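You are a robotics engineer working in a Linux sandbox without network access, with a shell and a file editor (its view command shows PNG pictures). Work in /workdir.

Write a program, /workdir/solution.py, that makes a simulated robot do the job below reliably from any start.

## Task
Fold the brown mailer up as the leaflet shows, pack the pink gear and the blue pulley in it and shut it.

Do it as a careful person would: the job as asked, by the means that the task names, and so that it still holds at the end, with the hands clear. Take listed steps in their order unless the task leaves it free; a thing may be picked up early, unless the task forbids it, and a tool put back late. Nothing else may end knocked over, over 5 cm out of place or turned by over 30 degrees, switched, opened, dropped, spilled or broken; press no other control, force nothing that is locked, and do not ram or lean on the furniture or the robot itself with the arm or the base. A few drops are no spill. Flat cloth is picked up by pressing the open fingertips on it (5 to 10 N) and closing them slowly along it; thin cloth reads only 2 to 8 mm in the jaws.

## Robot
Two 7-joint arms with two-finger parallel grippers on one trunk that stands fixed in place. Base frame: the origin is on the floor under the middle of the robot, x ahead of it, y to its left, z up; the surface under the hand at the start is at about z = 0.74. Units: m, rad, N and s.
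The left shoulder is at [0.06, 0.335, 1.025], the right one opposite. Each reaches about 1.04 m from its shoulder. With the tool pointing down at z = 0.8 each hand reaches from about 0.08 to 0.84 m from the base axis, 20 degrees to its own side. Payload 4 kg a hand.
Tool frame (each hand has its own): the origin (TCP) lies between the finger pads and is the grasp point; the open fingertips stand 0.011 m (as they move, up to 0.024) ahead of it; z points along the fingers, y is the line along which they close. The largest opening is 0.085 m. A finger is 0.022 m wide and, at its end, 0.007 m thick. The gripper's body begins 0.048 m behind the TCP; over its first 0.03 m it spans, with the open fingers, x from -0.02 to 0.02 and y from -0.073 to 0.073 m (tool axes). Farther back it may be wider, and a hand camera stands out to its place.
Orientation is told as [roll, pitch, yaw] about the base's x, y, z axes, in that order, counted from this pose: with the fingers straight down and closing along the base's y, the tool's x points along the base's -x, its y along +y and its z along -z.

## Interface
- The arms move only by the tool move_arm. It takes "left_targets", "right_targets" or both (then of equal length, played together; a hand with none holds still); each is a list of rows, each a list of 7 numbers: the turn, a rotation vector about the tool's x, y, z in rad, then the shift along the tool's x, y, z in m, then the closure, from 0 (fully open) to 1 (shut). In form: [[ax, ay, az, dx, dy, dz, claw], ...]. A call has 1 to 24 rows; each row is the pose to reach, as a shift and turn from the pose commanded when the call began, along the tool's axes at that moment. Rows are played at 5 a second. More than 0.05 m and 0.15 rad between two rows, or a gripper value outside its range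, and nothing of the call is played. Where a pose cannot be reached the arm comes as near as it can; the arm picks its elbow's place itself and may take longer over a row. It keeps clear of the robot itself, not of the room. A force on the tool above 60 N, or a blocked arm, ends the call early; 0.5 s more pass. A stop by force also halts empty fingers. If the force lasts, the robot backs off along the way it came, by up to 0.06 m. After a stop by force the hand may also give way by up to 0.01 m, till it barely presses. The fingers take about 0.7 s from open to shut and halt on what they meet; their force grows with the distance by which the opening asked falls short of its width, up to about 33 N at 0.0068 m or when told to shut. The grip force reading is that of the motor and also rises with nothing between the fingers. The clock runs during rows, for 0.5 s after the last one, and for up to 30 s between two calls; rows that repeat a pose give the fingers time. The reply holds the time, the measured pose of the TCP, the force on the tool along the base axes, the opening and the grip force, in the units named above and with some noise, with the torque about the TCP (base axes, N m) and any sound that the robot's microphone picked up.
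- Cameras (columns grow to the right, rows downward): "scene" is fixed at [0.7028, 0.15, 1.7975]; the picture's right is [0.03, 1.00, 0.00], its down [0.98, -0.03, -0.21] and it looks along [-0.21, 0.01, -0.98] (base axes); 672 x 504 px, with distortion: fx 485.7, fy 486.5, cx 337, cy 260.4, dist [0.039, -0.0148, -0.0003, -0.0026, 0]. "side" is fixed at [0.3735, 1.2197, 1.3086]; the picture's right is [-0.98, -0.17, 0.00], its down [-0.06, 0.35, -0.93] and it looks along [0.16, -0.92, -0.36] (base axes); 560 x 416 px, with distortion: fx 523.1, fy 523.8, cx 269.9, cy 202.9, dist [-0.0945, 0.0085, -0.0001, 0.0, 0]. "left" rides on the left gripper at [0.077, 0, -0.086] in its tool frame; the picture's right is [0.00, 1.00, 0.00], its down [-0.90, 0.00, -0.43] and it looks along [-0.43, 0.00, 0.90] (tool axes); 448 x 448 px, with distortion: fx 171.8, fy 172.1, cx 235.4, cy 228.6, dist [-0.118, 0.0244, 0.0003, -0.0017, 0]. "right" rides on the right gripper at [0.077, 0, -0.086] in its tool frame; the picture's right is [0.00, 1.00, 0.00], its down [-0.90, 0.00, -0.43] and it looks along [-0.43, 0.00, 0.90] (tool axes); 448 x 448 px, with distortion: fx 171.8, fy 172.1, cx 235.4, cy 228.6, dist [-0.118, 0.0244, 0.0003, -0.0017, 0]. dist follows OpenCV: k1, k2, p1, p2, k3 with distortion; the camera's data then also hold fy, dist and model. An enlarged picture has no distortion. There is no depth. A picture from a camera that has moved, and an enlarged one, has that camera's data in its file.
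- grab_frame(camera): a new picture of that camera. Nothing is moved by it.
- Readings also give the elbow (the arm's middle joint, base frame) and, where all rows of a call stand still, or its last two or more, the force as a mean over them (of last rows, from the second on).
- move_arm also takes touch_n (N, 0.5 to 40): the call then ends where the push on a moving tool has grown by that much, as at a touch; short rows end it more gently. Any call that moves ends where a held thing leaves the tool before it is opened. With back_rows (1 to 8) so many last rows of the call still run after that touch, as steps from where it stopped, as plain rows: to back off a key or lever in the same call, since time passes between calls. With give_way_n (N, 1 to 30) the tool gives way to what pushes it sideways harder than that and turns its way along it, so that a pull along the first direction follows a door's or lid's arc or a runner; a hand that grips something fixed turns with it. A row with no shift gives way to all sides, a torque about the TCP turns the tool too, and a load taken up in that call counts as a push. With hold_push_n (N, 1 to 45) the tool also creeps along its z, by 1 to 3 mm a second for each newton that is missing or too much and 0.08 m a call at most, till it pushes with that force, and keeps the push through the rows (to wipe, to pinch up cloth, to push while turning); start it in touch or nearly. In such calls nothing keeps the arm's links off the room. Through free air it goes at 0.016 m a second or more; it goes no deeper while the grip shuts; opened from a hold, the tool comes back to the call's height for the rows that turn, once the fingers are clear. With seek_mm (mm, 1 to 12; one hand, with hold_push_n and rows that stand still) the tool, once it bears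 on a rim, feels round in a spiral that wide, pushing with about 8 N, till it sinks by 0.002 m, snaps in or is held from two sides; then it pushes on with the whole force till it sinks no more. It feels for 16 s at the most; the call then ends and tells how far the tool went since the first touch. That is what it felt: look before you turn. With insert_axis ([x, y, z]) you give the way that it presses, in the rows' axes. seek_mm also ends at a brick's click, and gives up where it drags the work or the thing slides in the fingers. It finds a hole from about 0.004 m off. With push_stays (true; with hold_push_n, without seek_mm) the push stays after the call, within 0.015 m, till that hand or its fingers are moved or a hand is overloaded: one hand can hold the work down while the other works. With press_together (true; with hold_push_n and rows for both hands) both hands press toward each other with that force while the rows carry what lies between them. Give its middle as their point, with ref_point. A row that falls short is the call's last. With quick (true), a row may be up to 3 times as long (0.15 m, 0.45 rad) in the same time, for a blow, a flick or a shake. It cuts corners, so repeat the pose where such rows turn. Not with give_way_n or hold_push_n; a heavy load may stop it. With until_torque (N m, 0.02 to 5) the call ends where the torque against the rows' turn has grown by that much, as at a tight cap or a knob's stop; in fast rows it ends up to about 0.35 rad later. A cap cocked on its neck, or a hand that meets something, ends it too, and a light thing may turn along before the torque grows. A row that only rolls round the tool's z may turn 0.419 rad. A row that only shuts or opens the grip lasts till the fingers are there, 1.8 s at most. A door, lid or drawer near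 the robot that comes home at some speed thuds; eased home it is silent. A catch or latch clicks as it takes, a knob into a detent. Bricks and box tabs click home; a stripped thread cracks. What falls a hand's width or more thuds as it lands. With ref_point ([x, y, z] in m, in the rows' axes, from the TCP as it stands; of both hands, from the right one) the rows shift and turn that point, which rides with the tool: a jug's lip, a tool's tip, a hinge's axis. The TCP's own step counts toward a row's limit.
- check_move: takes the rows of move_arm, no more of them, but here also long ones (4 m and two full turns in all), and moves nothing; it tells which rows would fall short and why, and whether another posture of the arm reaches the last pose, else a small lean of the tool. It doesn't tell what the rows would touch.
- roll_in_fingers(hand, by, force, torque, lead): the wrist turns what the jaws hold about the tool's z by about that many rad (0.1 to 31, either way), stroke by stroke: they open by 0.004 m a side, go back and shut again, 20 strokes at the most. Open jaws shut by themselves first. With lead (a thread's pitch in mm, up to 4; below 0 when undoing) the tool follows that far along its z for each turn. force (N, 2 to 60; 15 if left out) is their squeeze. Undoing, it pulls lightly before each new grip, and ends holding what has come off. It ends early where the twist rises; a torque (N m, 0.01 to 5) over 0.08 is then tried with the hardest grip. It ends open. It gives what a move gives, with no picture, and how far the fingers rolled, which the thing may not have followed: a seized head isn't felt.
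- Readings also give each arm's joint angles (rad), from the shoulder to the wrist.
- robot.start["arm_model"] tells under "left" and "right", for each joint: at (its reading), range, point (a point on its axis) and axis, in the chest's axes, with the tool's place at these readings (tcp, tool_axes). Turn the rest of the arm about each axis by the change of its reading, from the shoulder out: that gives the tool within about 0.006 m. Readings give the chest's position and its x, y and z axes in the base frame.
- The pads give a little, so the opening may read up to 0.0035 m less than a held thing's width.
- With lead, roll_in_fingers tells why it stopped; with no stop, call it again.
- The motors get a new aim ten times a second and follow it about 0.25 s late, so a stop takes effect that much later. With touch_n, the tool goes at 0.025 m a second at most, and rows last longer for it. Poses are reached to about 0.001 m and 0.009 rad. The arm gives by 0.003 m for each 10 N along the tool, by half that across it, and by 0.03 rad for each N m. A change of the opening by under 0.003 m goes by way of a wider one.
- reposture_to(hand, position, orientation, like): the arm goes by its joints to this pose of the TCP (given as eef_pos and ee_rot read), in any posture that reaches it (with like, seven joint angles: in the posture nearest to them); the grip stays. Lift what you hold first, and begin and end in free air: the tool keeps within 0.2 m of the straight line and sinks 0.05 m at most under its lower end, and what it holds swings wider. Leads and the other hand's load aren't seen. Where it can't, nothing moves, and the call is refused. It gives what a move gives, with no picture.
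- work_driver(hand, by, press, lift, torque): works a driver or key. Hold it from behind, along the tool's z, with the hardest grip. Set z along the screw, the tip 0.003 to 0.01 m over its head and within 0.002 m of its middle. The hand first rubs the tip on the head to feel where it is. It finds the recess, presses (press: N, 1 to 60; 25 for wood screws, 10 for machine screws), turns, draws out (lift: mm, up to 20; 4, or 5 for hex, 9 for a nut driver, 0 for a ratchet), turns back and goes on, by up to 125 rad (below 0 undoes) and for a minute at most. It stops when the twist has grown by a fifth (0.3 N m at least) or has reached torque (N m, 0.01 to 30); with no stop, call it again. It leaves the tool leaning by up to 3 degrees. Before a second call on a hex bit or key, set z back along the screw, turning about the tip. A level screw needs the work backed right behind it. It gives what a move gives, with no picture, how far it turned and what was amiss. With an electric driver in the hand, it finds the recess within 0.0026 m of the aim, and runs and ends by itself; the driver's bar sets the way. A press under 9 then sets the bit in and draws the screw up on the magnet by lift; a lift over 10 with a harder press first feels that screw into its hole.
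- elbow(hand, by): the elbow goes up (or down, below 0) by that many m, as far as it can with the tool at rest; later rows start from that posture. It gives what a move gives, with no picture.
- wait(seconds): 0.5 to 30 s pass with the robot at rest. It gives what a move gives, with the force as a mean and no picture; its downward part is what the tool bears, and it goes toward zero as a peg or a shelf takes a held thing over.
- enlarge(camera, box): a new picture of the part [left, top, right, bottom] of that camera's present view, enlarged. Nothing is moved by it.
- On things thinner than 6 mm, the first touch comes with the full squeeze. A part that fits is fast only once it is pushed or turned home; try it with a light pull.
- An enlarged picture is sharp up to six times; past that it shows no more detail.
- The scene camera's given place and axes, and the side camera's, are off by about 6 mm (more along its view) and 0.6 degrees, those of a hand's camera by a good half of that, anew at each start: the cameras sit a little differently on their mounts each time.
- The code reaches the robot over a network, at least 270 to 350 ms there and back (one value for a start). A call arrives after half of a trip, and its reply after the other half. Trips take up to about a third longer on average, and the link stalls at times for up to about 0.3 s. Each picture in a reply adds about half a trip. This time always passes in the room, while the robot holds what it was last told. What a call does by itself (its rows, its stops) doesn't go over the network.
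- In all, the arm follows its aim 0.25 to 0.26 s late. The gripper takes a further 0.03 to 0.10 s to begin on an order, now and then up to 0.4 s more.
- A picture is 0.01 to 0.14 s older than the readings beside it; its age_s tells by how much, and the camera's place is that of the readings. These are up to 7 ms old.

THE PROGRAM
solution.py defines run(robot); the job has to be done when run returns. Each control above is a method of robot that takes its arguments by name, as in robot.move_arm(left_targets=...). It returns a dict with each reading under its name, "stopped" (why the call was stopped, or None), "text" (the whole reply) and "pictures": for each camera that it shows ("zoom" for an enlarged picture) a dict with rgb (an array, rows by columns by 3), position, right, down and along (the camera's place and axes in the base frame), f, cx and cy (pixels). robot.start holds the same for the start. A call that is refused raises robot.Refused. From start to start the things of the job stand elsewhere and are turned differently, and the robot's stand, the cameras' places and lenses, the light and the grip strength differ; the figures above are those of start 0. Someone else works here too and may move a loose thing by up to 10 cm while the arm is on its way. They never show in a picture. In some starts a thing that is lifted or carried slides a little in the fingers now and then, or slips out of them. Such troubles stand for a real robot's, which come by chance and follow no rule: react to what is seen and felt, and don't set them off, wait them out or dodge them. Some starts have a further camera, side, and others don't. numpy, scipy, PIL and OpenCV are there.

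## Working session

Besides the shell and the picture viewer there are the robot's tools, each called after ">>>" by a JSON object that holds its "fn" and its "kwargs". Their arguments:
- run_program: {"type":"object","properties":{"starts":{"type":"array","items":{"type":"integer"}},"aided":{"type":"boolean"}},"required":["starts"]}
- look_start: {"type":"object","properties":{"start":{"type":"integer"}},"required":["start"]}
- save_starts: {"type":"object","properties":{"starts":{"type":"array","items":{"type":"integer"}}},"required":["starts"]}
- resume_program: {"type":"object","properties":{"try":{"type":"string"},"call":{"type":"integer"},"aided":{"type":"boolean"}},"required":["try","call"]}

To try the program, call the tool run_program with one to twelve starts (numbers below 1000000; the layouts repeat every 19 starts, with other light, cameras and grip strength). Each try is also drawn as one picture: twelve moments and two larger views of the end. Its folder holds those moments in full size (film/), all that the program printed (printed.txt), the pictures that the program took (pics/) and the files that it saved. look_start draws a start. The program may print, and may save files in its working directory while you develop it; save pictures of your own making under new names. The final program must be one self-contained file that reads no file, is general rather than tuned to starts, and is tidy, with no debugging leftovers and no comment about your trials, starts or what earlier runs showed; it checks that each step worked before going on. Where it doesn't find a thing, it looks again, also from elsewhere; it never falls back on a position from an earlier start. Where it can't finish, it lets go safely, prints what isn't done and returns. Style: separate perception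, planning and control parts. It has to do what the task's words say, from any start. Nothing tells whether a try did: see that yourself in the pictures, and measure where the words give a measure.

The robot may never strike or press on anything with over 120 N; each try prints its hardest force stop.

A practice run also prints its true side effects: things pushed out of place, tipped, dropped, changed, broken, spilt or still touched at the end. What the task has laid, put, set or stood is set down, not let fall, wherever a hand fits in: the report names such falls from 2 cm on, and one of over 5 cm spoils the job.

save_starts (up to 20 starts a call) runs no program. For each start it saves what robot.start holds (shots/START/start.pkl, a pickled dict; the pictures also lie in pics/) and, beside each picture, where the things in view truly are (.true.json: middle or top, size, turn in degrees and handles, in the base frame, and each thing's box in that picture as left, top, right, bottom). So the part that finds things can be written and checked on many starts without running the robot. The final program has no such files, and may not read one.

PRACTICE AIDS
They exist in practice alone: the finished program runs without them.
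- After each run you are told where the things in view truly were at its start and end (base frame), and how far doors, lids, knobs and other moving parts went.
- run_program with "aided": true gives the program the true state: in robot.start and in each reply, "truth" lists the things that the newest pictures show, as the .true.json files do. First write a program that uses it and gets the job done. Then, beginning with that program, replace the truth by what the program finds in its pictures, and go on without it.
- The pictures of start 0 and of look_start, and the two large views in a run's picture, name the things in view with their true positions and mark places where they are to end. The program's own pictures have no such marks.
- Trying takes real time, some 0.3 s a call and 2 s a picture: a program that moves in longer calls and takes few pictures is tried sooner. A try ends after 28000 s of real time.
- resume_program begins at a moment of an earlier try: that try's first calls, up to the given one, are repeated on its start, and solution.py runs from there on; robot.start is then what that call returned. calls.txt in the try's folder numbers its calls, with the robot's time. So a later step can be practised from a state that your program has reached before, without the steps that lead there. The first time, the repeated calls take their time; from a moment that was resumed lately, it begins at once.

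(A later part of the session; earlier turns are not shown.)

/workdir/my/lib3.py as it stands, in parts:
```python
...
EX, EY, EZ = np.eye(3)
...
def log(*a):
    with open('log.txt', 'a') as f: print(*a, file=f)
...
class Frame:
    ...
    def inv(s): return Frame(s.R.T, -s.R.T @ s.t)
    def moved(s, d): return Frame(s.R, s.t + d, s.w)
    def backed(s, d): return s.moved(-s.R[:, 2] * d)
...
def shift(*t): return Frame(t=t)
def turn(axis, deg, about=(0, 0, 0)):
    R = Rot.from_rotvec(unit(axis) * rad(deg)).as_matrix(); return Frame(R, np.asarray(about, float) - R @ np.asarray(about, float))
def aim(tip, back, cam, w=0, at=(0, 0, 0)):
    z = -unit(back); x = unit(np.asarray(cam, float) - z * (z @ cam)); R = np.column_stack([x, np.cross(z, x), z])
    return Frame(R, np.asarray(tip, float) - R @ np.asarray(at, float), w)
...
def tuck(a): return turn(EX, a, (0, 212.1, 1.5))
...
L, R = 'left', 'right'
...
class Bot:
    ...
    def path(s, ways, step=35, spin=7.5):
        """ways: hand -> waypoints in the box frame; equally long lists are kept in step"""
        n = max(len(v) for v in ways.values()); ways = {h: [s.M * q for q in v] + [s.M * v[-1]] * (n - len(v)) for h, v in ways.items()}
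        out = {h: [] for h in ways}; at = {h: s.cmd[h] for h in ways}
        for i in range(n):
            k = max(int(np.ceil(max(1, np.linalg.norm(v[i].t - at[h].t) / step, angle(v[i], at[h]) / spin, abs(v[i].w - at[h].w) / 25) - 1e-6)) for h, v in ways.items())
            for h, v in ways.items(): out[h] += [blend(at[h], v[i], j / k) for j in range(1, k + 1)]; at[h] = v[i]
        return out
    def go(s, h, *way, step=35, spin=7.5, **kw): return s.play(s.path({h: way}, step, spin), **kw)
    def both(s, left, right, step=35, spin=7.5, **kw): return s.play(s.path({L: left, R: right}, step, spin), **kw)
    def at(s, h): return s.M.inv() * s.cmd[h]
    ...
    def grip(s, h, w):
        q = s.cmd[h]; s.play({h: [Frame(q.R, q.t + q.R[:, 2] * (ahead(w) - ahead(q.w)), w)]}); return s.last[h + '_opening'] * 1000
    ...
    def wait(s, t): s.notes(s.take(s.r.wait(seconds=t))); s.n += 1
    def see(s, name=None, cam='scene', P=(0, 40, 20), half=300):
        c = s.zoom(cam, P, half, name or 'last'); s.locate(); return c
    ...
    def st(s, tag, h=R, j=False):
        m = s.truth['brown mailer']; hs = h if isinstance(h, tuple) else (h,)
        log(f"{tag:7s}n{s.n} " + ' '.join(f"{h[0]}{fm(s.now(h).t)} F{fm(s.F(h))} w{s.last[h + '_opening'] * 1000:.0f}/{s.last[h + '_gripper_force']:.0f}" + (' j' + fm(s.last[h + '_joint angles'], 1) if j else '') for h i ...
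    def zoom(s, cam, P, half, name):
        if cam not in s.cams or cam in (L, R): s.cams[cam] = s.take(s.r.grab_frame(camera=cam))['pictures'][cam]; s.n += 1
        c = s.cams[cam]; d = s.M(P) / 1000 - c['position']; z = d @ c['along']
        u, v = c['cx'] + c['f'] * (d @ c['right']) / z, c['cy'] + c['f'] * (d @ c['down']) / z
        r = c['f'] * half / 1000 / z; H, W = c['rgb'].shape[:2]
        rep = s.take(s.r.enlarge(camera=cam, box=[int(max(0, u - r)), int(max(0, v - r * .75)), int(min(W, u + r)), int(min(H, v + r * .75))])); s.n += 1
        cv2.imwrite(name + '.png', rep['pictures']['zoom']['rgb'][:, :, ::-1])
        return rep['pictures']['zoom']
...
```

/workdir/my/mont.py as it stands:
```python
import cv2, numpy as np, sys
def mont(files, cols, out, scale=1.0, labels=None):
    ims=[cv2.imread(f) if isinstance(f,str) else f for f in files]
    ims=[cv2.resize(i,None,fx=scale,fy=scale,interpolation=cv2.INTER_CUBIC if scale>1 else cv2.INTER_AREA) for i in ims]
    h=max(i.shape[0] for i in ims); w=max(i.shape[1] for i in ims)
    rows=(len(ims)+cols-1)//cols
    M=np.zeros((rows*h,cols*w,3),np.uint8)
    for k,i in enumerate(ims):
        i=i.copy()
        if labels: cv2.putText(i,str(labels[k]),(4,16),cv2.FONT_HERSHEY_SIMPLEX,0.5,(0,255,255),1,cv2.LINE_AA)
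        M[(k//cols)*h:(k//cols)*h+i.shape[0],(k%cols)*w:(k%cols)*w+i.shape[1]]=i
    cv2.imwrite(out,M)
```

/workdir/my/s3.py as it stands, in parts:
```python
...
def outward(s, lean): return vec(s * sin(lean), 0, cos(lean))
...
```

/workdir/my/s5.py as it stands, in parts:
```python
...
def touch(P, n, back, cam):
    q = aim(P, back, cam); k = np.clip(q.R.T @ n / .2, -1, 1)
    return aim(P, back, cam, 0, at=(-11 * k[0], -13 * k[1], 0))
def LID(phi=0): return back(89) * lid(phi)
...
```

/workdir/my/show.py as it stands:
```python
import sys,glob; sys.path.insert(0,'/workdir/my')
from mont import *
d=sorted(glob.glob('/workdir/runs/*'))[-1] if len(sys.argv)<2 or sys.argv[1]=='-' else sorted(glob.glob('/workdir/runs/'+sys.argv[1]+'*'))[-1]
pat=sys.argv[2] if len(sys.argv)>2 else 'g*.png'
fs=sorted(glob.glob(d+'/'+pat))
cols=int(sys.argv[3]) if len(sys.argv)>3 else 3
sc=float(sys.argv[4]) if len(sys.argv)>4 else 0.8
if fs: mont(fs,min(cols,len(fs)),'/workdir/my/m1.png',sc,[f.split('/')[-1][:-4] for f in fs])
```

>>> {"fn": "resume_program", "kwargs": {"try": "044_start2", "call": 241, "aided": true}}

```text
start 2: the program ran to its end; ended at 626 s after 47 calls; force stops 0; side effects: mailer lid is still touched; mailer right dust is still touched; picture: runs/045_start2/film.png
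truly, at the start (base frame, m): brown mailer middle [0.406, 0.007, 0.741], turned -94.0 degrees; pink gear middle [0.58, 0.185, 0.748], turned -122.0 degrees; brown mailer inside top [0.41, 0.006, 0.743], turned -94.0 degrees; blue pulley middle [0.69, -0.21, 0.748], turned 51.0 degrees; brown mailer right inner wall middle [0.393, -0.179, 0.741], turned to -0.0 degrees (shut 90.0, open 0.0); brown mailer right wall top middle [0.395, -0.146, 0.741], turned to -0.0 degrees (shut 90.0, open 0.0); brown mailer right back ear middle [0.479, -0.106, 0.741], turned to 0.0 degrees (shut 90.0, open 0.0); brown mailer right outer wall middle [0.398, -0.112, 0.741], turned to -0.0 degrees (shut 90.0, open 0.0); brown mailer right lid wing middle [0.561, -0.104, 0.741], turned to 0.0 degrees (shut 90.0, open 0.0); refill coil middle [0.53, -0.455, 0.761], turned -90.0 degrees; brown mailer left inner wall middle [0.419, 0.192, 0.741], turned to -0.0 degrees (shut 90.0, open 0.0); brown mailer left wall top middle [0.417, 0.159, 0.741], turned to -0.0 degrees (shut 90.0, open 0.0); brown mailer left back ear middle [0.494, 0.108, 0.741], turned to 0.0 degrees (shut 90.0, open 0.0); humidity meter middle [0.38, -0.44, 0.748], turned -90.0 degrees; heat sink middle [0.48, 0.335, 0.746], turned -93.0 degrees; brown mailer left outer wall middle [0.414, 0.125, 0.741], turned to -0.0 degrees (shut 90.0, open 0.0)
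truly, at the end (base frame, m): brown mailer middle [0.45, 0.005, 0.742], turned -95.0 degrees; pink gear middle [0.446, 0.039, 0.752], turned -124.0 degrees; brown mailer inside top [0.454, 0.005, 0.743], turned -95.0 degrees; blue pulley middle [0.443, -0.028, 0.752], turned 49.0 degrees; brown mailer right lid wing middle [0.496, -0.054, 0.853], turned to 172.0 degrees (shut 90.0, open 0.0); brown mailer left lid wing middle [0.488, 0.081, 0.853], turned to 85.6 degrees (shut 90.0, open 0.0); brown mailer lid middle [0.504, 0.001, 0.852], turned to 0.4 degrees (shut 90.0, open 0.0); brown mailer right wall top middle [0.443, -0.08, 0.802], turned to 94.9 degrees (shut 90.0, open 0.0); brown mailer tuck flap middle [0.506, 0.0, 0.929], turned to -0.0 degrees (shut 90.0, open 0.0); brown mailer left wall top middle [0.457, 0.09, 0.803], turned to 83.3 degrees (shut 90.0, open 0.0); brown mailer right back ear middle [0.472, -0.082, 0.771], turned to 89.4 degrees (shut 90.0, open 0.0); brown mailer right inner wall middle [0.443, -0.076, 0.772], turned to 84.4 degrees (shut 90.0, open 0.0); brown mailer right outer wall middle [0.443, -0.083, 0.772], turned to 89.5 degrees (shut 90.0, open 0.0); brown mailer left outer wall middle [0.457, 0.093, 0.772], turned to 89.5 degrees (shut 90.0, open 0.0); brown mailer left inner wall middle [0.457, 0.086, 0.774], turned to 95.9 degrees (shut 90.0, open 0.0); brown mailer left back ear middle [0.487, 0.087, 0.771], turned to 89.4 degrees (shut 90.0, open 0.0)
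truly, parts that move: brown mailer right inner wall turns from 90 (shut) to 0 (open) degrees: -0 at the start, -0 to 96.7 on the way, 84.4 at the end; brown mailer right wall top turns from 90 (shut) to 0 (open) degrees: -0 at the start, -0 to 95.6 on the way, 94.9 at the end; brown mailer right back ear turns from 90 (shut) to 0 (open) degrees: 0 at the start, 0 to 89.8 on the way, 89.4 at the end; brown mailer right outer wall turns from 90 (shut) to 0 (open) degrees: -0 at the start, -0 to 90.3 on the way, 89.5 at the end; brown mailer right lid wing turns from 90 (shut) to 0 (open) degrees: 0 at the start, -0.1 to 172 on the way, 172 at the end; brown mailer left inner wall turns from 90 (shut) to 0 (open) degrees: -0 at the start, -0 to 109.8 on the way, 95.9 at the end; brown mailer left wall top turns from 90 (shut) to 0 (open) degrees: -0 at the start, -0 to 99.2 on the way, 83.3 at the end; brown mailer left back ear turns from 90 (shut) to 0 (open) degrees: 0 at the start, 0 to 90 on the way, 89.4 at the end
```

```bash
cd /workdir; cat > my/lg.sh <<'E'
cat $(ls -d /workdir/runs/* | tail -1)/log.txt | sed -E 's/ [lr](be|fe|iw|ow|wt)=[-0-9]*//g'
E
sh my/lg.sh; python3 my/show.py - 'g*.png' 2 0.7
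```

```text
free   n5 r[220 -20 171] F[1 0 -0] w60/0 m[0 0 1] 0 0 |
got    n9 l[-186 130 3] F[0 0 0] w48/26 m[0 0 1] 0 0 | bw=88
down   n11 l[-28 -6 7] F[-1 1 -1] w48/25 m[-4 -2 1] -2 0 | bw=88 fw=86
got    n17 r[209 241 2] F[0 0 0] w48/25 m[-9 -2 1] -2 0 |
down   n19 r[26 -5 20] F[0 -6 26] w48/25 m[-9 -2 1] -2 0 | bw=88 fw=86
packed n22 r[225 -27 169] F[0 0 0] w58/0 m[0 0 2] 0 0 |
holdl  n25 l[-60 53 129] F[0 0 0] w3/38 j[-0.7 1.2 -1.0 1.8 -0.4 0.6 2.0] m[0 -1 2] 0 0 | bw=88 fw=86
near   n27 r[108 82 120] F[0 0 0] w0/34 j[-0.5 1.1 -0.6 1.6 -0.7 1.1 2.4] m[-1 -1 2] 0 0 | bw=88
w135   n28 l[-60 54 129] F[-1 1 1] w3/38 r[57 16 116] F[1 -1 1] w0/34 m[-1 0 2] 0 0 | rlw=126
wtop   n30 l[-60 54 129] F[-1 1 0] w3/38 r[46 30 115] F[0 -1 0] w0/34 m[-1 0 2] 0 0 | bw=88 rlw=152
free   n32 r[132 17 132] F[0 0 1] w0/35 m[-1 -1 2] 0 0 | rlw=88
die    n34 r[70 46 137] F[0 -1 0] w46/0 j[-0.2 1.4 -0.7 0.9 -0.4 1.7 2.1] m[-1 -1 2] 0 0 | rlw=88
d145   n35 l[-60 54 129] F[-2 0 1] w3/38 r[61 48 136] F[0 -1 0] w16/0 m[-1 0 2] 0 0 | rlw=138
pinch  n37 l[-60 53 129] F[0 1 0] w3/38 r[60 52 136] F[0 -1 0] w5/41 m[-1 -1 2] 0 0 | rlw=172
lfree  n39 l[-144 55 167] F[0 0 0] w36/0 m[-1 -1 2] -1 0 | bw=88 rlw=172
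near   n41 l[-107 81 122] F[0 0 0] w0/31 j[-0.7 1.4 -1.0 1.4 -0.2 1.0 1.9] m[-1 -1 2] -1 0 | rlw=172
w135   n42 l[-57 16 116] F[-2 0 -1] w0/30 r[60 53 136] F[1 0 1] w5/40 m[-1 -1 2] -1 0 | llw=126 rlw=172
wtop   n44 l[-46 30 115] F[-1 -1 0] w0/31 r[60 53 136] F[1 1 0] w5/43 m[-3 2 2] -3 0 | bw=88 llw=148 rlw=172
free   n46 l[-132 16 132] F[0 -1 0] w0/31 m[-3 2 2] -3 0 | llw=86 rlw=172
end    n47 r[60 54 136] F[1 0 0] w5/43 m[0 0 2] 0 0 | llw=86 rlw=172
```

View /workdir/my/m1.png

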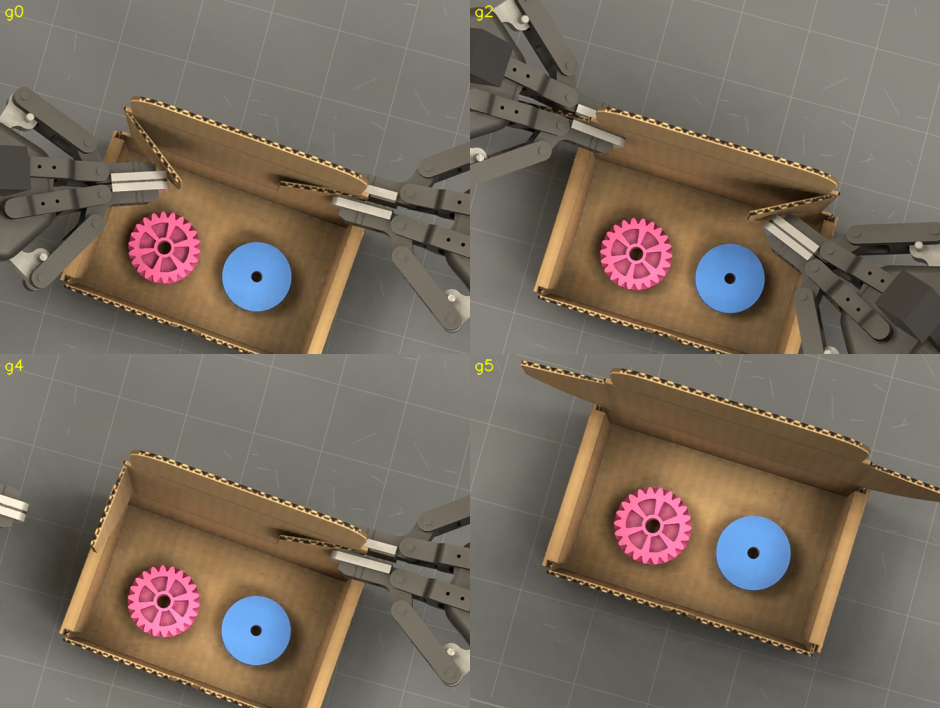

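```bash
cd /workdir; cat >> my/s5.py <<'E'
def TK(phi, a, gap=0, X=10, r=30):
    W = LID(phi) * tuck(a); return touch(W((X, 212.1 + r, -gap)), -W.R[:, 2], outward(-1, 48), -EY)
def TOP(phi, gap=0, X=0, Y=196):
    W = LID(phi); return touch(W((X, Y, -gap)), -W.R[:, 2], outward(-1, 30), -EY)
E
cat > my/e27.py <<'E'
def run(robot):
    b = Bot(robot); b.M = shift(450, 3, 740) * turn(EZ, -93); b.yaw = -93
    G = LID().inv() * b.at(R); G.w = 0
    S = shift(470, 60, 740) * turn(EZ, -90)
    b.both([aim((-220, 60, 250), outward(-1, 48), -EY)], [b.M.inv() * S * LID() * G], step=15); b.M = S; b.yaw = -90; b.see(P=(0, 0, 100), half=150); b.st('moved', R)
    b.go(L, TK(0, 0, 20).backed(70), TK(0, 0, 20)); b.st('near', L)
    for As in ((0, 15, 30, 45), (60, 75, 90), (100, 110, 120)):
        b.go(L, *[TK(0, a) for a in As], step=8); b.st(f'a{As[-1]}', (L, R))
    b.wait(2)
    for ph in ((10, 20, 30), (40, 50), (55, 60), (63, 67)):
        b.both([TK(p, 120) for p in ph], [LID(p) * G for p in ph], step=8, spin=4); b.st(f'p{ph[-1]}', (L, R), ph[-1] == 67)
    b.zoom(L, (0, -40, 70), 100, 'g0')
    q = TK(67, 100, 12); b.go(L, TK(67, 105, 3), q, q.moved(EZ * 55), TOP(67, 20), step=12); b.st('off', (L, R))
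    b.go(L, TOP(67, 0), step=6); b.st('top', (L, R))
    b.grip(R, 14); b.go(R, b.at(R).backed(30), step=6); b.go(R, b.at(R).backed(40).moved(EZ * 40)); b.st('rfree', (L, R)); b.zoom(R, (50, 0, 70), 100, 'g1')
    for ph in (75, 82, 88, 92):
        b.go(L, TOP(ph), step=4); b.st(f'p{ph}', L)
    b.wait(3); b.go(L, TOP(90, 60), step=10); b.st('up', L); b.wait(5); b.zoom(L, (0, -30, 60), 120, 'g2'); b.see('g3', P=(0, 0, 50), half=150); b.st('end', L)
E
cat my/lib3.py my/s3.py my/s4.py my/s5.py my/e27.py > solution.py
```

```text
(no output)
```

>>> {"fn": "resume_program", "kwargs": {"try": "045_start2", "call": 288, "aided": true}}

```text
start 2: the program ran to its end; ended at 679 s after 31 calls; force stops 0; side effects: none; picture: runs/046_start2/film.png
truly, at the start (base frame, m): brown mailer middle [0.406, 0.007, 0.741], turned -94.0 degrees; pink gear middle [0.58, 0.185, 0.748], turned -122.0 degrees; brown mailer inside top [0.41, 0.006, 0.743], turned -94.0 degrees; blue pulley middle [0.69, -0.21, 0.748], turned 51.0 degrees; brown mailer right inner wall middle [0.393, -0.179, 0.741], turned to -0.0 degrees (shut 90.0, open 0.0); brown mailer right wall top middle [0.395, -0.146, 0.741], turned to -0.0 degrees (shut 90.0, open 0.0); brown mailer right back ear middle [0.479, -0.106, 0.741], turned to 0.0 degrees (shut 90.0, open 0.0); brown mailer right outer wall middle [0.398, -0.112, 0.741], turned to -0.0 degrees (shut 90.0, open 0.0); brown mailer right lid wing middle [0.561, -0.104, 0.741], turned to 0.0 degrees (shut 90.0, open 0.0); refill coil middle [0.53, -0.455, 0.761], turned -90.0 degrees; brown mailer left inner wall middle [0.419, 0.192, 0.741], turned to -0.0 degrees (shut 90.0, open 0.0); brown mailer left wall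 top middle [0.417, 0.159, 0.741], turned to -0.0 degrees (shut 90.0, open 0.0); brown mailer left back ear middle [0.494, 0.108, 0.741], turned to 0.0 degrees (shut 90.0, open 0.0); humidity meter middle [0.38, -0.44, 0.748], turned -90.0 degrees; heat sink middle [0.48, 0.335, 0.746], turned -93.0 degrees; brown mailer left outer wall middle [0.414, 0.125, 0.741], turned to -0.0 degrees (shut 90.0, open 0.0)
truly, at the end (base frame, m): brown mailer middle [0.459, 0.044, 0.741], turned -94.0 degrees; pink gear middle [0.454, 0.08, 0.751], turned -123.0 degrees; blue pulley middle [0.453, 0.01, 0.751], turned 50.0 degrees; brown mailer lid middle [0.46, 0.044, 0.805], turned to 86.3 degrees (shut 90.0, open 0.0); brown mailer right wall top middle [0.453, -0.041, 0.802], turned to 94.8 degrees (shut 90.0, open 0.0); brown mailer left wall top middle [0.465, 0.129, 0.803], turned to 83.4 degrees (shut 90.0, open 0.0); brown mailer right lid wing middle [0.453, -0.028, 0.783], turned to 103.2 degrees (shut 90.0, open 0.0); brown mailer right outer wall middle [0.453, -0.044, 0.772], turned to 89.6 degrees (shut 90.0, open 0.0); brown mailer tuck flap middle [0.41, 0.048, 0.78], turned to 92.2 degrees (shut 90.0, open 0.0); brown mailer right front ear middle [0.421, -0.039, 0.772], turned to 89.4 degrees (shut 90.0, open 0.0); brown mailer right inner wall middle [0.453, -0.037, 0.772], turned to 84.5 degrees (shut 90.0, open 0.0); brown mailer left lid wing middle [0.464, 0.121, 0.783], turned to 88.9 degrees (shut 90.0, open 0.0); brown mailer front wall middle [0.405, 0.048, 0.772], turned to 84.9 degrees (shut 90.0, open 0.0); brown mailer left inner wall middle [0.465, 0.125, 0.774], turned to 95.9 degrees (shut 90.0, open 0.0); brown mailer left front ear middle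 [0.434, 0.131, 0.772], turned to 89.4 degrees (shut 90.0, open 0.0); brown mailer left outer wall middle [0.465, 0.132, 0.772], turned to 89.6 degrees (shut 90.0, open 0.0)
truly, parts that move: brown mailer right inner wall turns from 90 (shut) to 0 (open) degrees: -0 at the start, -0 to 96.5 on the way, 84.5 at the end; brown mailer right wall top turns from 90 (shut) to 0 (open) degrees: -0 at the start, -0 to 95.6 on the way, 94.8 at the end; brown mailer right back ear turns from 90 (shut) to 0 (open) degrees: 0 at the start, 0 to 0 on the way, 0 at the end; brown mailer right outer wall turns from 90 (shut) to 0 (open) degrees: -0 at the start, -0 to 90.3 on the way, 89.6 at the end; brown mailer right lid wing turns from 90 (shut) to 0 (open) degrees: 0 at the start, -0.1 to 172 on the way, 103.2 at the end; brown mailer left inner wall turns from 90 (shut) to 0 (open) degrees: -0 at the start, -0 to 96 on the way, 95.9 at the end; brown mailer left wall top turns from 90 (shut) to 0 (open) degrees: -0 at the start, -0 to 83.4 on the way, 83.4 at the end; brown mailer left back ear turns from 90 (shut) to 0 (open) degrees: 0 at the start, 0 to 89.4 on the way, 89.4 at the end
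```

```bash
cd /workdir; sh my/lg.sh; python3 my/show.py - 'g*.png' 2 0.8
```

```text
moved  n3 r[60 54 136] F[0 -1 -1] w5/43 m[0 0 2] 0 0 | bw=88 fw=86 llw=86 rlw=172
near   n4 l[10 87 192] F[-1 1 0] w0/31 m[0 0 2] 0 0 | bw=88 fw=86 llw=86 rlw=172
a45    n5 l[17 50 198] F[-3 6 2] w0/31 r[60 50 136] F[2 -5 -1] w5/40 m[2 -6 1] 3 0 | bw=88 fw=86 llw=86 rlw=172 tf=20
a90    n6 l[19 28 177] F[-1 4 4] w0/31 r[59 51 136] F[0 -5 0] w5/40 m[2 -6 1] 3 0 | bw=88 fw=86 llw=86 rlw=172 tf=74
a120   n7 l[19 18 163] F[-2 1 4] w0/31 r[59 53 136] F[1 -3 0] w5/40 m[2 -6 2] 3 1 | bw=88 fw=86 llw=86 rlw=172 tf=100
p30    n9 l[19 -25 137] F[-1 -2 4] w0/31 r[60 16 126] F[2 1 3] w5/40 m[0 -1 1] 1 0 | bw=89 fw=86 llw=86 l=29 rlw=172 tf=106
p50    n10 l[17 -44 108] F[1 -2 4] w0/30 r[60 -3 110] F[0 3 1] w5/43 m[-1 2 1] 0 0 | fw=86 llw=88 l=50 rlw=172 tf=106
p60    n11 l[12 -49 87] F[1 -3 2] w0/31 r[60 -10 99] F[-2 3 3] w5/43 m[-1 3 2] -1 0 | fw=86 llw=88 l=59 rlw=172 tf=112
p67    n12 l[8 -52 71] F[1 -5 4] w0/31 j[-0.6 1.2 -1.1 2.1 0.6 0.3 2.6] r[59 -14 91] F[-3 2 3] w5/43 j[-0.8 1.9 -1.2 2.1 0.1 -0.1 3.1] m[-1 5 1] -2 0 | fw=86 llw=88 l=66 rlw=172 tf=106
off    n15 l[11 -3 122] F[0 0 0] w0/31 r[59 -16 91] F[0 0 3] w5/43 m[-1 2 2] -1 0 | bw=90 fw=86 llw=88 l=66 rlw=172 tf=101
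top    n16 l[11 -12 105] F[0 0 0] w0/31 r[59 -16 91] F[0 1 3] w5/43 m[-1 2 1] -1 0 | bw=90 fw=86 llw=88 l=66 rlw=172 tf=101
rfree  n19 l[11 -12 105] F[0 0 0] w0/31 r[129 -28 137] F[0 0 0] w14/0 m[19 -3 1] -1 0 | bw=90 fw=85 llw=88 l=61 rlw=104 tf=100
p75    n22 l[11 -16 95] F[2 0 2] w0/31 m[19 -3 1] -1 0 | bw=90 fw=85 llw=88 l=68 rlw=103 tf=100
p82    n23 l[11 -21 85] F[-1 0 1] w0/31 m[18 -4 1] -1 0 | bw=91 fw=85 llw=89 l=76 rlw=103 tf=98
p88    n24 l[12 -28 76] F[0 0 1] w0/30 m[19 -8 1] -2 0 | bw=91 fw=85 llw=89 l=82 rlw=103 tf=95
p92    n25 l[11 -31 70] F[1 1 2] w0/31 m[18 -10 1] -2 0 | bw=91 fw=85 llw=89 l=86 rlw=103 tf=92
up     n27 l[10 -29 133] F[-1 0 -1] w0/31 m[18 -10 1] -2 0 | fw=85 llw=89 l=86 rlw=103 tf=92
end    n31 l[-7 -19 133] F[0 0 0] w0/31 m[0 0 1] 0 0 | fw=85 llw=89 l=86 rlw=103 tf=92
```

View /workdir/my/m1.png

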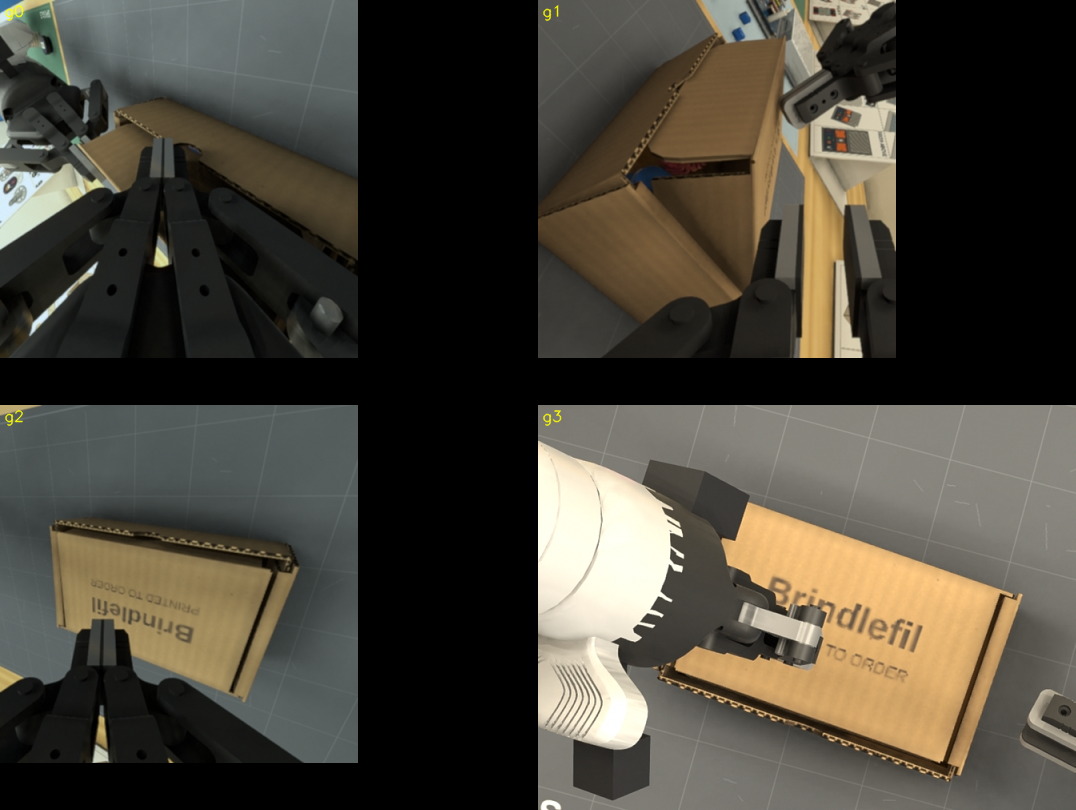

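```bash
cd /workdir; cat my/e7.py; grep -n "def " my/lib2.py | head -50; sed -n '/def hold/,/def lift/p' my/lib2.py; cat runs/021_start2/log.txt | cut -c1-170 | head -60
```

```text
def front(b):
    b.both([b.P('left', (-60, 0, 150), 0), b.P('left', (20, 25, 90), 90, (0, 15))], [b.P('right', (60, -140, 150), 270)])
    b.see('g0')
    b.hold('left', (20, 5), 90, (0, 15), F=(0, 4, 30)); b.st('hold', 'left', False)
    h = 'right'; X = 25
    T = lambda y, z, tilt=0, d=0: b.P(h, (X, y, z), 270, (0, -tilt), at=(-11, 0, -d))
    b.go(h, T(-118, 40), T(-118, 8)); b.go(h, T(-118, 0), T(-112.5, -.3), T(-104, -.3), step=3); b.st('edge', h, False)
    way = [T(-51.5 - 61 * np.cos(rad(a)) + 8.5, 61 * np.sin(rad(a)) - .3) for a in np.linspace(0, 30, 10)[1:]]
    b.play({h: way}); b.st('pried', h, False)
    b.go(h, T(-120, 28), T(-120, 6), step=10); b.locate(); b.st('free', h, False)
    a0 = b.truth['brown mailer front wall']['now']; d = 61 * np.sin(rad(a0)) - .5
    b.go(h, T(-118, .5), T(-51.5 - 61 * np.cos(rad(a0)) + 6, .5), step=4); b.st('edge2', h, False)
    way = [T(-51.5 - 61 * np.cos(rad(a)) + 6, 61 * np.sin(rad(a)), (a - a0) * .7, d) for a in np.linspace(a0, 42, 10)[1:]]
    b.play({h: way}); b.st('pried2', h, False)
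    b.go(h, T(-75, 36, 20), T(-60, 38, 12), step=4); b.st('push', h, False)
    for y in (-48, -42, -38, -34):
        b.go(h, T(y, 38, 10), step=4); b.st(f'y{y}', h, False)
        b.go(h, T(-72, 38, 10), step=6); b.st(' back', h, False)
    b.st('L', 'left'); b.zoom('scene', (0, -50, 30), 150, 'g1')
def run(robot):
    b = Bot(robot); b.locate(); front(b)
5:def log(*a):
7:def rz(a): return Rot.from_euler('z', a, degrees=True).as_matrix()
8:def dirv(a): return A(np.cos(rad(a)), np.sin(rad(a)), 0)
9:def ahead(w): return 10.5 + np.sqrt(57.5**2 - (37 - (85.4 - w) / 2)**2) - 44
11:def toolR(s): return Rot.from_rotvec(rad(A(-s[5], s[4], 0))).as_matrix() @ rz(s[3]) @ R0
12:def tcp(s): return (s[:3] - toolR(s)[:, 2] * ahead(max(s[6], 0))) / 1000
13:def wrap(h, yaw): return (yaw + 50) % 360 - 50 if h == 'left' else (yaw - 50) % -360 + 50
15:    def __init__(s, robot):
21:    def take(s, rep):
26:    def locate(s):
30:    def W(s, p): return s.c + rz(s.yaw) @ A(*p)
31:    def L(s, p): return rz(-s.yaw) @ (p[:3] - s.c)
32:    def P(s, h, p, cam, lean=(0, 0), w=0, at=(0, 0, 0)):
36:    def meas(s, h):
43:    def F(s, h): return rz(-s.yaw) @ A(*s.last.get(h + '_mean force', s.last[h + '_force']))
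44:    def play(s, paths, **kw):
65:    def line(s, h, way, step, turn):
72:    def go(s, h, *way, step=35, turn=7.5, **kw): return s.play({h: s.line(h, way, step, turn)}, **kw)
73:    def both(s, left, right, step=35, turn=7.5, **kw): return s.play({'left': s.line('left', left, step, turn), 'right': s.line('right', right, step, turn)}, **kw)
74:    def rel(s, h, d):
76:    def axis(s, h, d): return [float(v) for v in toolR(s.cmd[h]).T @ rz(s.yaw) @ A(*d)]
77:    def give(s, h, q, F):
82:    def hold(s, h, xy, cam, lean, F=(0, 0, 30), z=3, via=True):
91:    def lift(s, h, d=80):
94:    def see(s, name=None, cam='scene', P=(0, 40, 20), half=300):
96:    def angles(s):
98:    def st(s, tag, h='right', wait=True):
102:    def zoom(s, cam, P, half, name):
111:def edge_in(b, h, u, n):
117:def clear(b):
120:def park(b, h, z=220):
123:def rx(a): return Rot.from_euler('x', a, degrees=True).as_matrix()
124:def ry(a): return Rot.from_euler('y', a, degrees=True).as_matrix()
125:def resync(b, hands=('left', 'right')):
130:def ear(b, s, f, wall, top=122, rho=32, v=28, lean=0):
133:    def T(be, rho=rho, v=v, gap=14.5):
139:def spin(b, h, yaw):
141:def wallpose(b, h, X, a, w, v=31, dz=0):
143:def clamp(b, h, X, a):
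    def hold(s, h, xy, cam, lean, F=(0, 0, 30), z=3, via=True):
        """press the closed fingertip on the card; F: wanted force on the tool (mailer frame)"""
        q = s.P(h, (*xy, z), cam, lean); R = toolR(q); q[2] += 11 * abs(R[2, 0]) + 7 * abs(R[2, 1])
        up = q.copy(); up[:3] -= R[:, 2] * 75; near = q.copy(); near[:3] -= R[:, 2] * 20
        if via: s.go(h, up, near)
        s.go(h, q, step=4); m0 = s.meas(h)
        s.go(h, s.give(h, q, F), step=4); log('  hold', np.round(s.L(m0)), np.round(s.L(s.meas(h))), np.round(s.F(h)), np.round(A(*s.last[h + '_joint angles']), 1))
        e = s.F(h) - A(*F)
        if np.abs(e).max() > 3.5: s.go(h, s.give(h, s.cmd[h], -e * .8), step=4)
    def lift(s, h, d=80):
 free t49 n2 r[25 -135 8] F[0 -0 0] m[0 0 1] -0 0 | fw=60
10s t61 n2 r[25 -135 8] F[-0 0 0] m[0 0 1] -0 0 | fw=60
to115 t65 n4 r[25 -46 36] F[0 -6 -0] m[0 0 1] -0 0 | fw=116
5s t72 n4 r[25 -46 36] F[1 -6 -0] m[0 0 1] -0 0 | fw=116
 free t76 n6 r[24 -136 7] F[0 -0 0] m[0 0 1] -0 0 | fw=68
to115 t81 n8 r[25 -45 36] F[1 -6 0] m[0 0 1] -0 0 | fw=117
25s t108 n8 r[25 -45 36] F[1 -6 0] m[0 0 1] -0 0 | fw=117
 free t111 n10 r[25 -135 8] F[0 0 0] m[0 0 1] -0 0 | fw=69
to130 t117 n12 r[24 -38 34] F[1 -15 2] m[0 0 1] -0 0 | fw=127
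 free t121 n14 r[25 -135 8] F[0 -0 -0] m[0 0 1] -0 0 | fw=73
to130 t127 n16 r[24 -38 35] F[1 -16 2] m[0 0 1] -0 0 | fw=127
8s t137 n16 r[24 -37 35] F[1 -15 2] m[0 0 1] -0 0 | fw=127
 free t140 n18 r[25 -135 8] F[-0 0 0] m[0 0 1] -0 0 | fw=75
to142 t146 n20 r[22 -30 33] F[2 -23 9] m[0 0 1] -0 0 | fw=134
3s t151 n20 r[22 -30 33] F[2 -23 9] m[-0 1 1] -0 0 | fw=134
 free t156 n24 r[25 -135 7] F[0 -0 -0] m[-0 1 1] -0 0 | fw=79
30s t188 n24 r[25 -135 7] F[-0 -0 0] m[0 0 1] -0 0 | fw=79
```

```bash
cd /workdir; python3 - <<'E'
import json,glob,pickle,numpy as np,sys
sys.path.insert(0,'my')
from mont import *
fs=[]
for i in range(19):
    d=f'shots/{i}'
    t=json.load(open(glob.glob(d+'/pics/*scene*.true.json')[0])) if glob.glob(d+'/pics/*scene*.true.json') else None
    S=pickle.load(open(d+'/start.pkl','rb'))
    T={}
    for f in glob.glob(d+'/pics/*.true.json'):
        j=json.load(open(f)); j=j if isinstance(j,list) else j.get('things',j.get('truth'))
        for x in j: T[x['name']]=x
    g=lambda n: np.round(np.array(T[n]['centre'][:2])*1000).astype(int).tolist() if n in T else None
    print(i,g('brown mailer'),T.get('brown mailer',{}).get('yaw'),g('pink gear'),g('blue pulley'),np.round(S['left_eef_pos'],2),np.round(S['right_eef_pos'],2),np.round(S['pictures']['scene']['position'],2),'side' in S['pictures'],T.get('brown mailer',{}).get('size'))
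    fs.append(S['pictures']['scene']['rgb'][:,:,::-1].copy())
mont(fs,5,'my/m1.png',0.55,list(range(19)))
E
```

```text
0 [480, -20] -23.0 [491, 316] [460, -273] [0.43 0.17 1.07] [ 0.51 -0.2   1.05] [0.7  0.15 1.8 ] True [0.176, 0.103, 0.003]
1 [442, -28] -79.0 [668, 164] [696, -239] [0.52 0.15 0.98] [ 0.5  -0.21  1.05] [ 0.34 -0.09  1.72] True [0.176, 0.103, 0.003]
2 [406, 7] -94.0 [580, 185] [690, -210] [0.5  0.21 1.06] [ 0.48 -0.25  1.01] [ 0.39 -0.    1.74] True [0.176, 0.103, 0.003]
3 [488, -82] -58.0 [369, 232] [483, -364] [0.52 0.15 1.02] [ 0.46 -0.3   1.04] [ 0.18 -0.09  1.78] True [0.176, 0.103, 0.003]
4 [432, 0] -79.0 [360, 316] [333, -246] [0.48 0.25 1.07] [ 0.43 -0.15  1.06] [ 0.08 -0.09  1.72] True [0.176, 0.103, 0.003]
5 [450, -91] 39.0 [381, 245] [553, -294] [0.43 0.15 1.06] [ 0.54 -0.36  1.  ] [ 0.22 -0.1   1.76] True [0.176, 0.103, 0.003]
6 [519, 26] -161.0 [439, 256] [599, -291] [0.5  0.2  0.98] [ 0.5  -0.22  1.01] [ 0.23 -0.06  1.72] True [0.176, 0.103, 0.003]
7 [617, 19] -146.0 [475, 304] [519, -222] [0.5  0.2  1.05] [ 0.44 -0.13  1.08] [ 0.28 -0.11  2.12] True [0.176, 0.103, 0.003]
8 [351, -33] -54.0 [445, 259] [495, -288] [0.5  0.2  0.99] [ 0.49 -0.31  1.01] [0.32 0.05 1.75] True [0.176, 0.103, 0.003]
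9 [477, 92] -165.0 [355, 247] [609, -220] [0.54 0.31 0.98] [ 0.51 -0.17  1.  ] [0.36 0.23 1.79] True [0.176, 0.103, 0.003]
10 [697, 10] 126.0 [671, 270] [664, -300] [0.31 0.57 1.05] [ 0.49 -0.24  1.03] [0.5  0.14 1.93] True [0.176, 0.103, 0.003]
11 [411, -61] -100.0 [571, 196] [483, -286] [0.53 0.14 1.02] [ 0.49 -0.24  1.  ] [ 0.12 -0.03  1.66] True [0.176, 0.103, 0.003]
12 [428, -155] -84.0 [590, 189] [571, -362] [0.45 0.09 1.07] [ 0.5  -0.38  0.98] [ 0.07 -0.03  2.01] True [0.176, 0.103, 0.003]
13 [437, -31] -76.0 [351, 246] [681, -244] [0.52 0.17 1.02] [ 0.47 -0.27  1.01] [ 0.21 -0.09  1.76] True [0.176, 0.103, 0.003]
14 [477, 11] -78.0 [544, 239] [465, -327] [0.5  0.22 1.01] [ 0.53 -0.28  0.99] [ 0.23 -0.08  1.75] True [0.176, 0.103, 0.003]
15 [423, -152] -55.0 [521, 181] [336, -344] [0.38 0.03 1.02] [ 0.53 -0.36  1.02] [ 0.31 -0.17  1.81] True [0.176, 0.103, 0.003]
16 [413, -39] -11.0 [334, 245] [405, -275] [0.52 0.15 1.  ] [ 0.48 -0.26  1.06] [ 0.3  -0.14  1.81] True [0.176, 0.103, 0.003]
17 [498, -115] -2.0 [377, 264] [317, -362] [0.45 0.07 1.08] [ 0.55 -0.42  0.98] [-0.03  0.02  2.1 ] True [0.176, 0.103, 0.003]
18 [395, -67] -79.0 [336, 233] [625, -215] [0.44 0.12 1.04] [ 0.49 -0.24  1.04] [ 0.28 -0.06  1.77] True [0.176, 0.103, 0.003]
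```

View /workdir/my/m1.png

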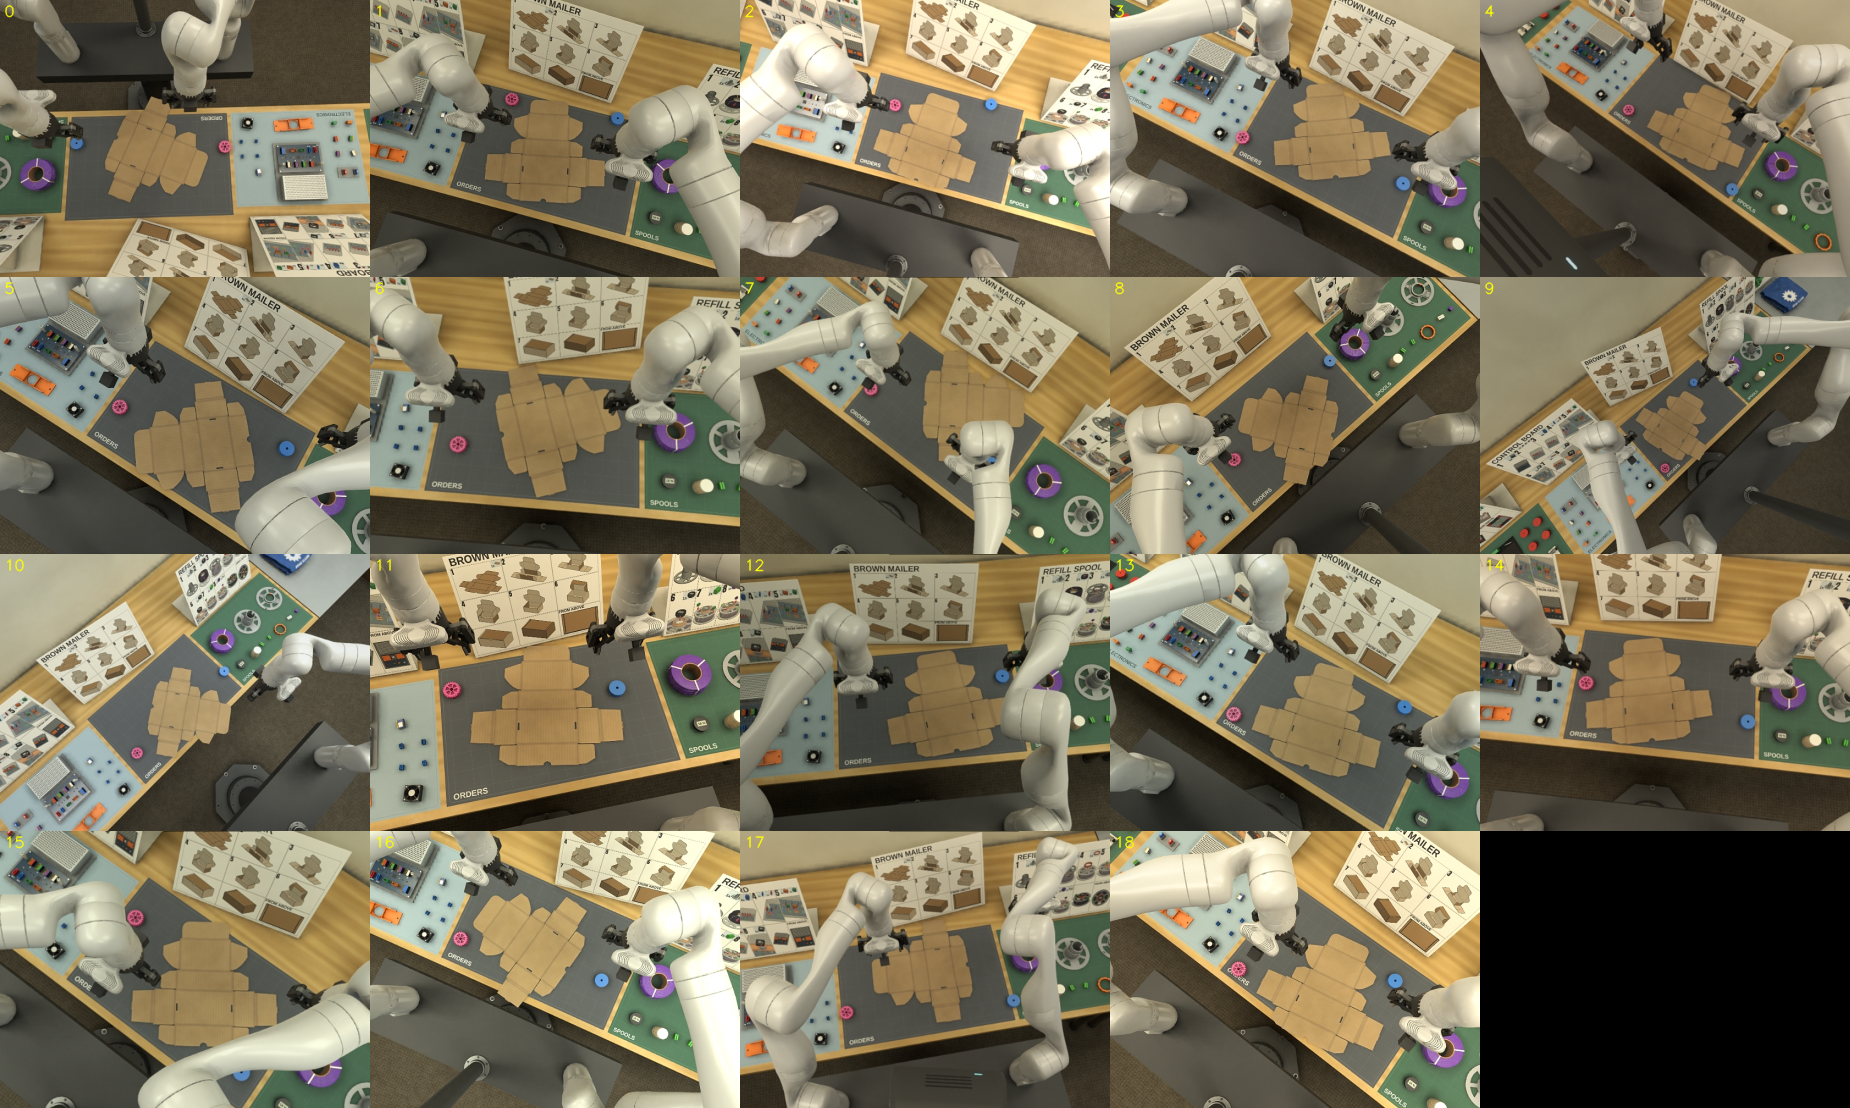

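```bash
cd /workdir; cat my/geo.py | head -60; cat my/topview.py | head -40; python3 - <<'E'
import pickle
S=pickle.load(open('shots/1/start.pkl','rb'))
print(list(S.keys())); 
for k,p in S['pictures'].items(): print(k,{a:(b.shape if hasattr(b,'shape') and b.size>9 else b) for a,b in p.items()})
E
ls runs/00[1-4]*/ runs/00[1-4]*/pics | head -60
```

```text
import json, numpy as np, glob, collections
D=collections.defaultdict(lambda: collections.defaultdict(list))
others=collections.Counter()
for i in range(19):
    T={}
    for f in glob.glob(f'shots/{i}/pics/*.true.json'):
        for t in json.load(open(f))['things']: T[t['name']]=t
    m=T['brown mailer']; c=np.array(m['centre']); 
    # refine yaw from the far parts
    a=np.radians(m['yaw'])
    R=np.array([[np.cos(a),-np.sin(a),0],[np.sin(a),np.cos(a),0],[0,0,1]])
    for n,t in T.items():
        if n.startswith('brown mailer '):
            for k in ('centre','pivot','top'):
                if k in t: D[n][k].append(R.T@(np.array(t[k])-c))
            if 'handles' in t: D[n]['handle'].append(R.T@(np.array(t['handles'][0])-c))
            if 'axis' in t: D[n]['axis'].append(R.T@np.array(t['axis'])/1000)
        else: others[n]+=1
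for n in sorted(D):
    print(n[13:], ' | '.join(f"{k} {np.round(np.mean(v,0)*1000,1)} n={len(v)}" for k,v in D[n].items()))
print(others)
import sys,json,numpy as np,cv2,pickle
from PIL import Image
out=[]
for i in map(int,sys.argv[1:]):
    s=pickle.load(open(f'shots/{i}/start.pkl','rb')); c=s['pictures']['scene']
    xs=np.linspace(0.92,0.17,250); ys=np.linspace(0.45,-0.45,300)
    X,Y=np.meshgrid(xs,ys,indexing='ij'); P=np.stack([X,Y,0*X+0.74],-1)-c['position']
    z=P@c['along']; u=c['cx']+c['f']*(P@c['right'])/z; v=c['cy']+c['f']*(P@c['down'])/z
    im=cv2.remap(np.ascontiguousarray(c['rgb']),u.astype('f4'),v.astype('f4'),cv2.INTER_LINEAR)
    cv2.putText(im,str(i),(4,16),0,0.6,(255,255,0),2); out.append(im)
while len(out)%5: out.append(out[0]*0)
Image.fromarray(np.vstack([np.hstack(out[k:k+5]) for k in range(0,len(out),5)])).save('my/m1.png')
['stopped', 'text', 'time_s', 'left_eef_pos', 'left_ee_rot', 'left_force', 'left_torque', 'left_opening', 'left_gripper_force', 'left_joint angles', 'left_elbow', 'right_eef_pos', 'right_ee_rot', 'right_force', 'right_torque', 'right_opening', 'right_gripper_force', 'right_joint angles', 'right_elbow', 'chest position', 'chest axes', 'pictures', 'arm_model']
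scene {'position': array([ 0.3435, -0.0937,  1.72  ]), 'right': array([ 0.2538, -0.9672,  0.    ]), 'down': array([-0.9461, -0.2483, -0.2079]), 'along': array([ 0.2011,  0.0528, -0.9782]), 'f': 488.0, 'cx': 337.0, 'cy': 260.4, 'fy': 488.9, 'dist': array([ 0.039 , -0.0148, -0.0003, -0.0026,  0.    ]), 'model': 'radial', 'age_s': 0.107, 'rgb': (504, 672, 3)}
right {'position': array([ 0.4225, -0.2156,  1.1316]), 'right': array([-7.0e-04,  1.0e+00, -1.2e-03]), 'down': array([0.9025, 0.0011, 0.4307]), 'along': array([ 4.307e-01, -9.000e-04, -9.025e-01]), 'f': 171.8, 'cx': 235.4, 'cy': 228.6, 'fy': 172.1, 'dist': array([-0.118 ,  0.0244,  0.0003, -0.0017,  0.    ]), 'model': 'radial', 'age_s': 0.105, 'rgb': (448, 448, 3)}
left {'position': array([0.4449, 0.1525, 1.0631]), 'right': array([-0.0017,  1.    , -0.0022]), 'down': array([0.9023, 0.0024, 0.4311]), 'along': array([ 0.4311, -0.0013, -0.9023]), 'f': 171.8, 'cx': 235.4, 'cy': 228.6, 'fy': 172.1, 'dist': array([-0.118 ,  0.0244,  0.0003, -0.0017,  0.    ]), 'model': 'radial', 'age_s': 0.085, 'rgb': (448, 448, 3)}
side {'position': array([0.2539, 0.6938, 1.2067]), 'right': array([-0.9447, -0.3278,  0.    ]), 'down': array([-0.1422,  0.4098, -0.901 ]), 'along': array([ 0.2954, -0.8512, -0.4338]), 'f': 474.9, 'cx': 269.9, 'cy': 202.9, 'fy': 475.6, 'dist': array([-0.0945,  0.0085, -0.0001,  0.    ,  0.    ]), 'model': 'radial', 'age_s': 0.094, 'rgb': (416, 560, 3)}
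runs/002_start1/:
blank.png
blank_l.png
blank_r.png
blank_t.png
calls.txt
film
film.png
leaf_a.png
leaf_all.png
leaf_b.png
leaf_c.png
leaf_d.png
pics
printed.txt
solution.py

runs/002_start1/pics:
000_left.json
000_left.png
000_right.json
000_right.png
000_scene.json
000_scene.png
000_side.json
000_side.png
001_zoom.json
001_zoom.png
002_zoom.json
002_zoom.png
003_zoom.json
003_zoom.png
004_zoom.json
004_zoom.png
005_zoom.json
005_zoom.png
006_zoom.json
006_zoom.png
007_zoom.json
007_zoom.png
008_zoom.json
008_zoom.png
009_zoom.json
009_zoom.png

runs/003_start1/:
calls.txt
film
film.png
g1.png
g2.png
g3.png
g4.png
log.txt
pics
printed.txt
solution.py

runs/003_start1/pics:
000_left.json
```

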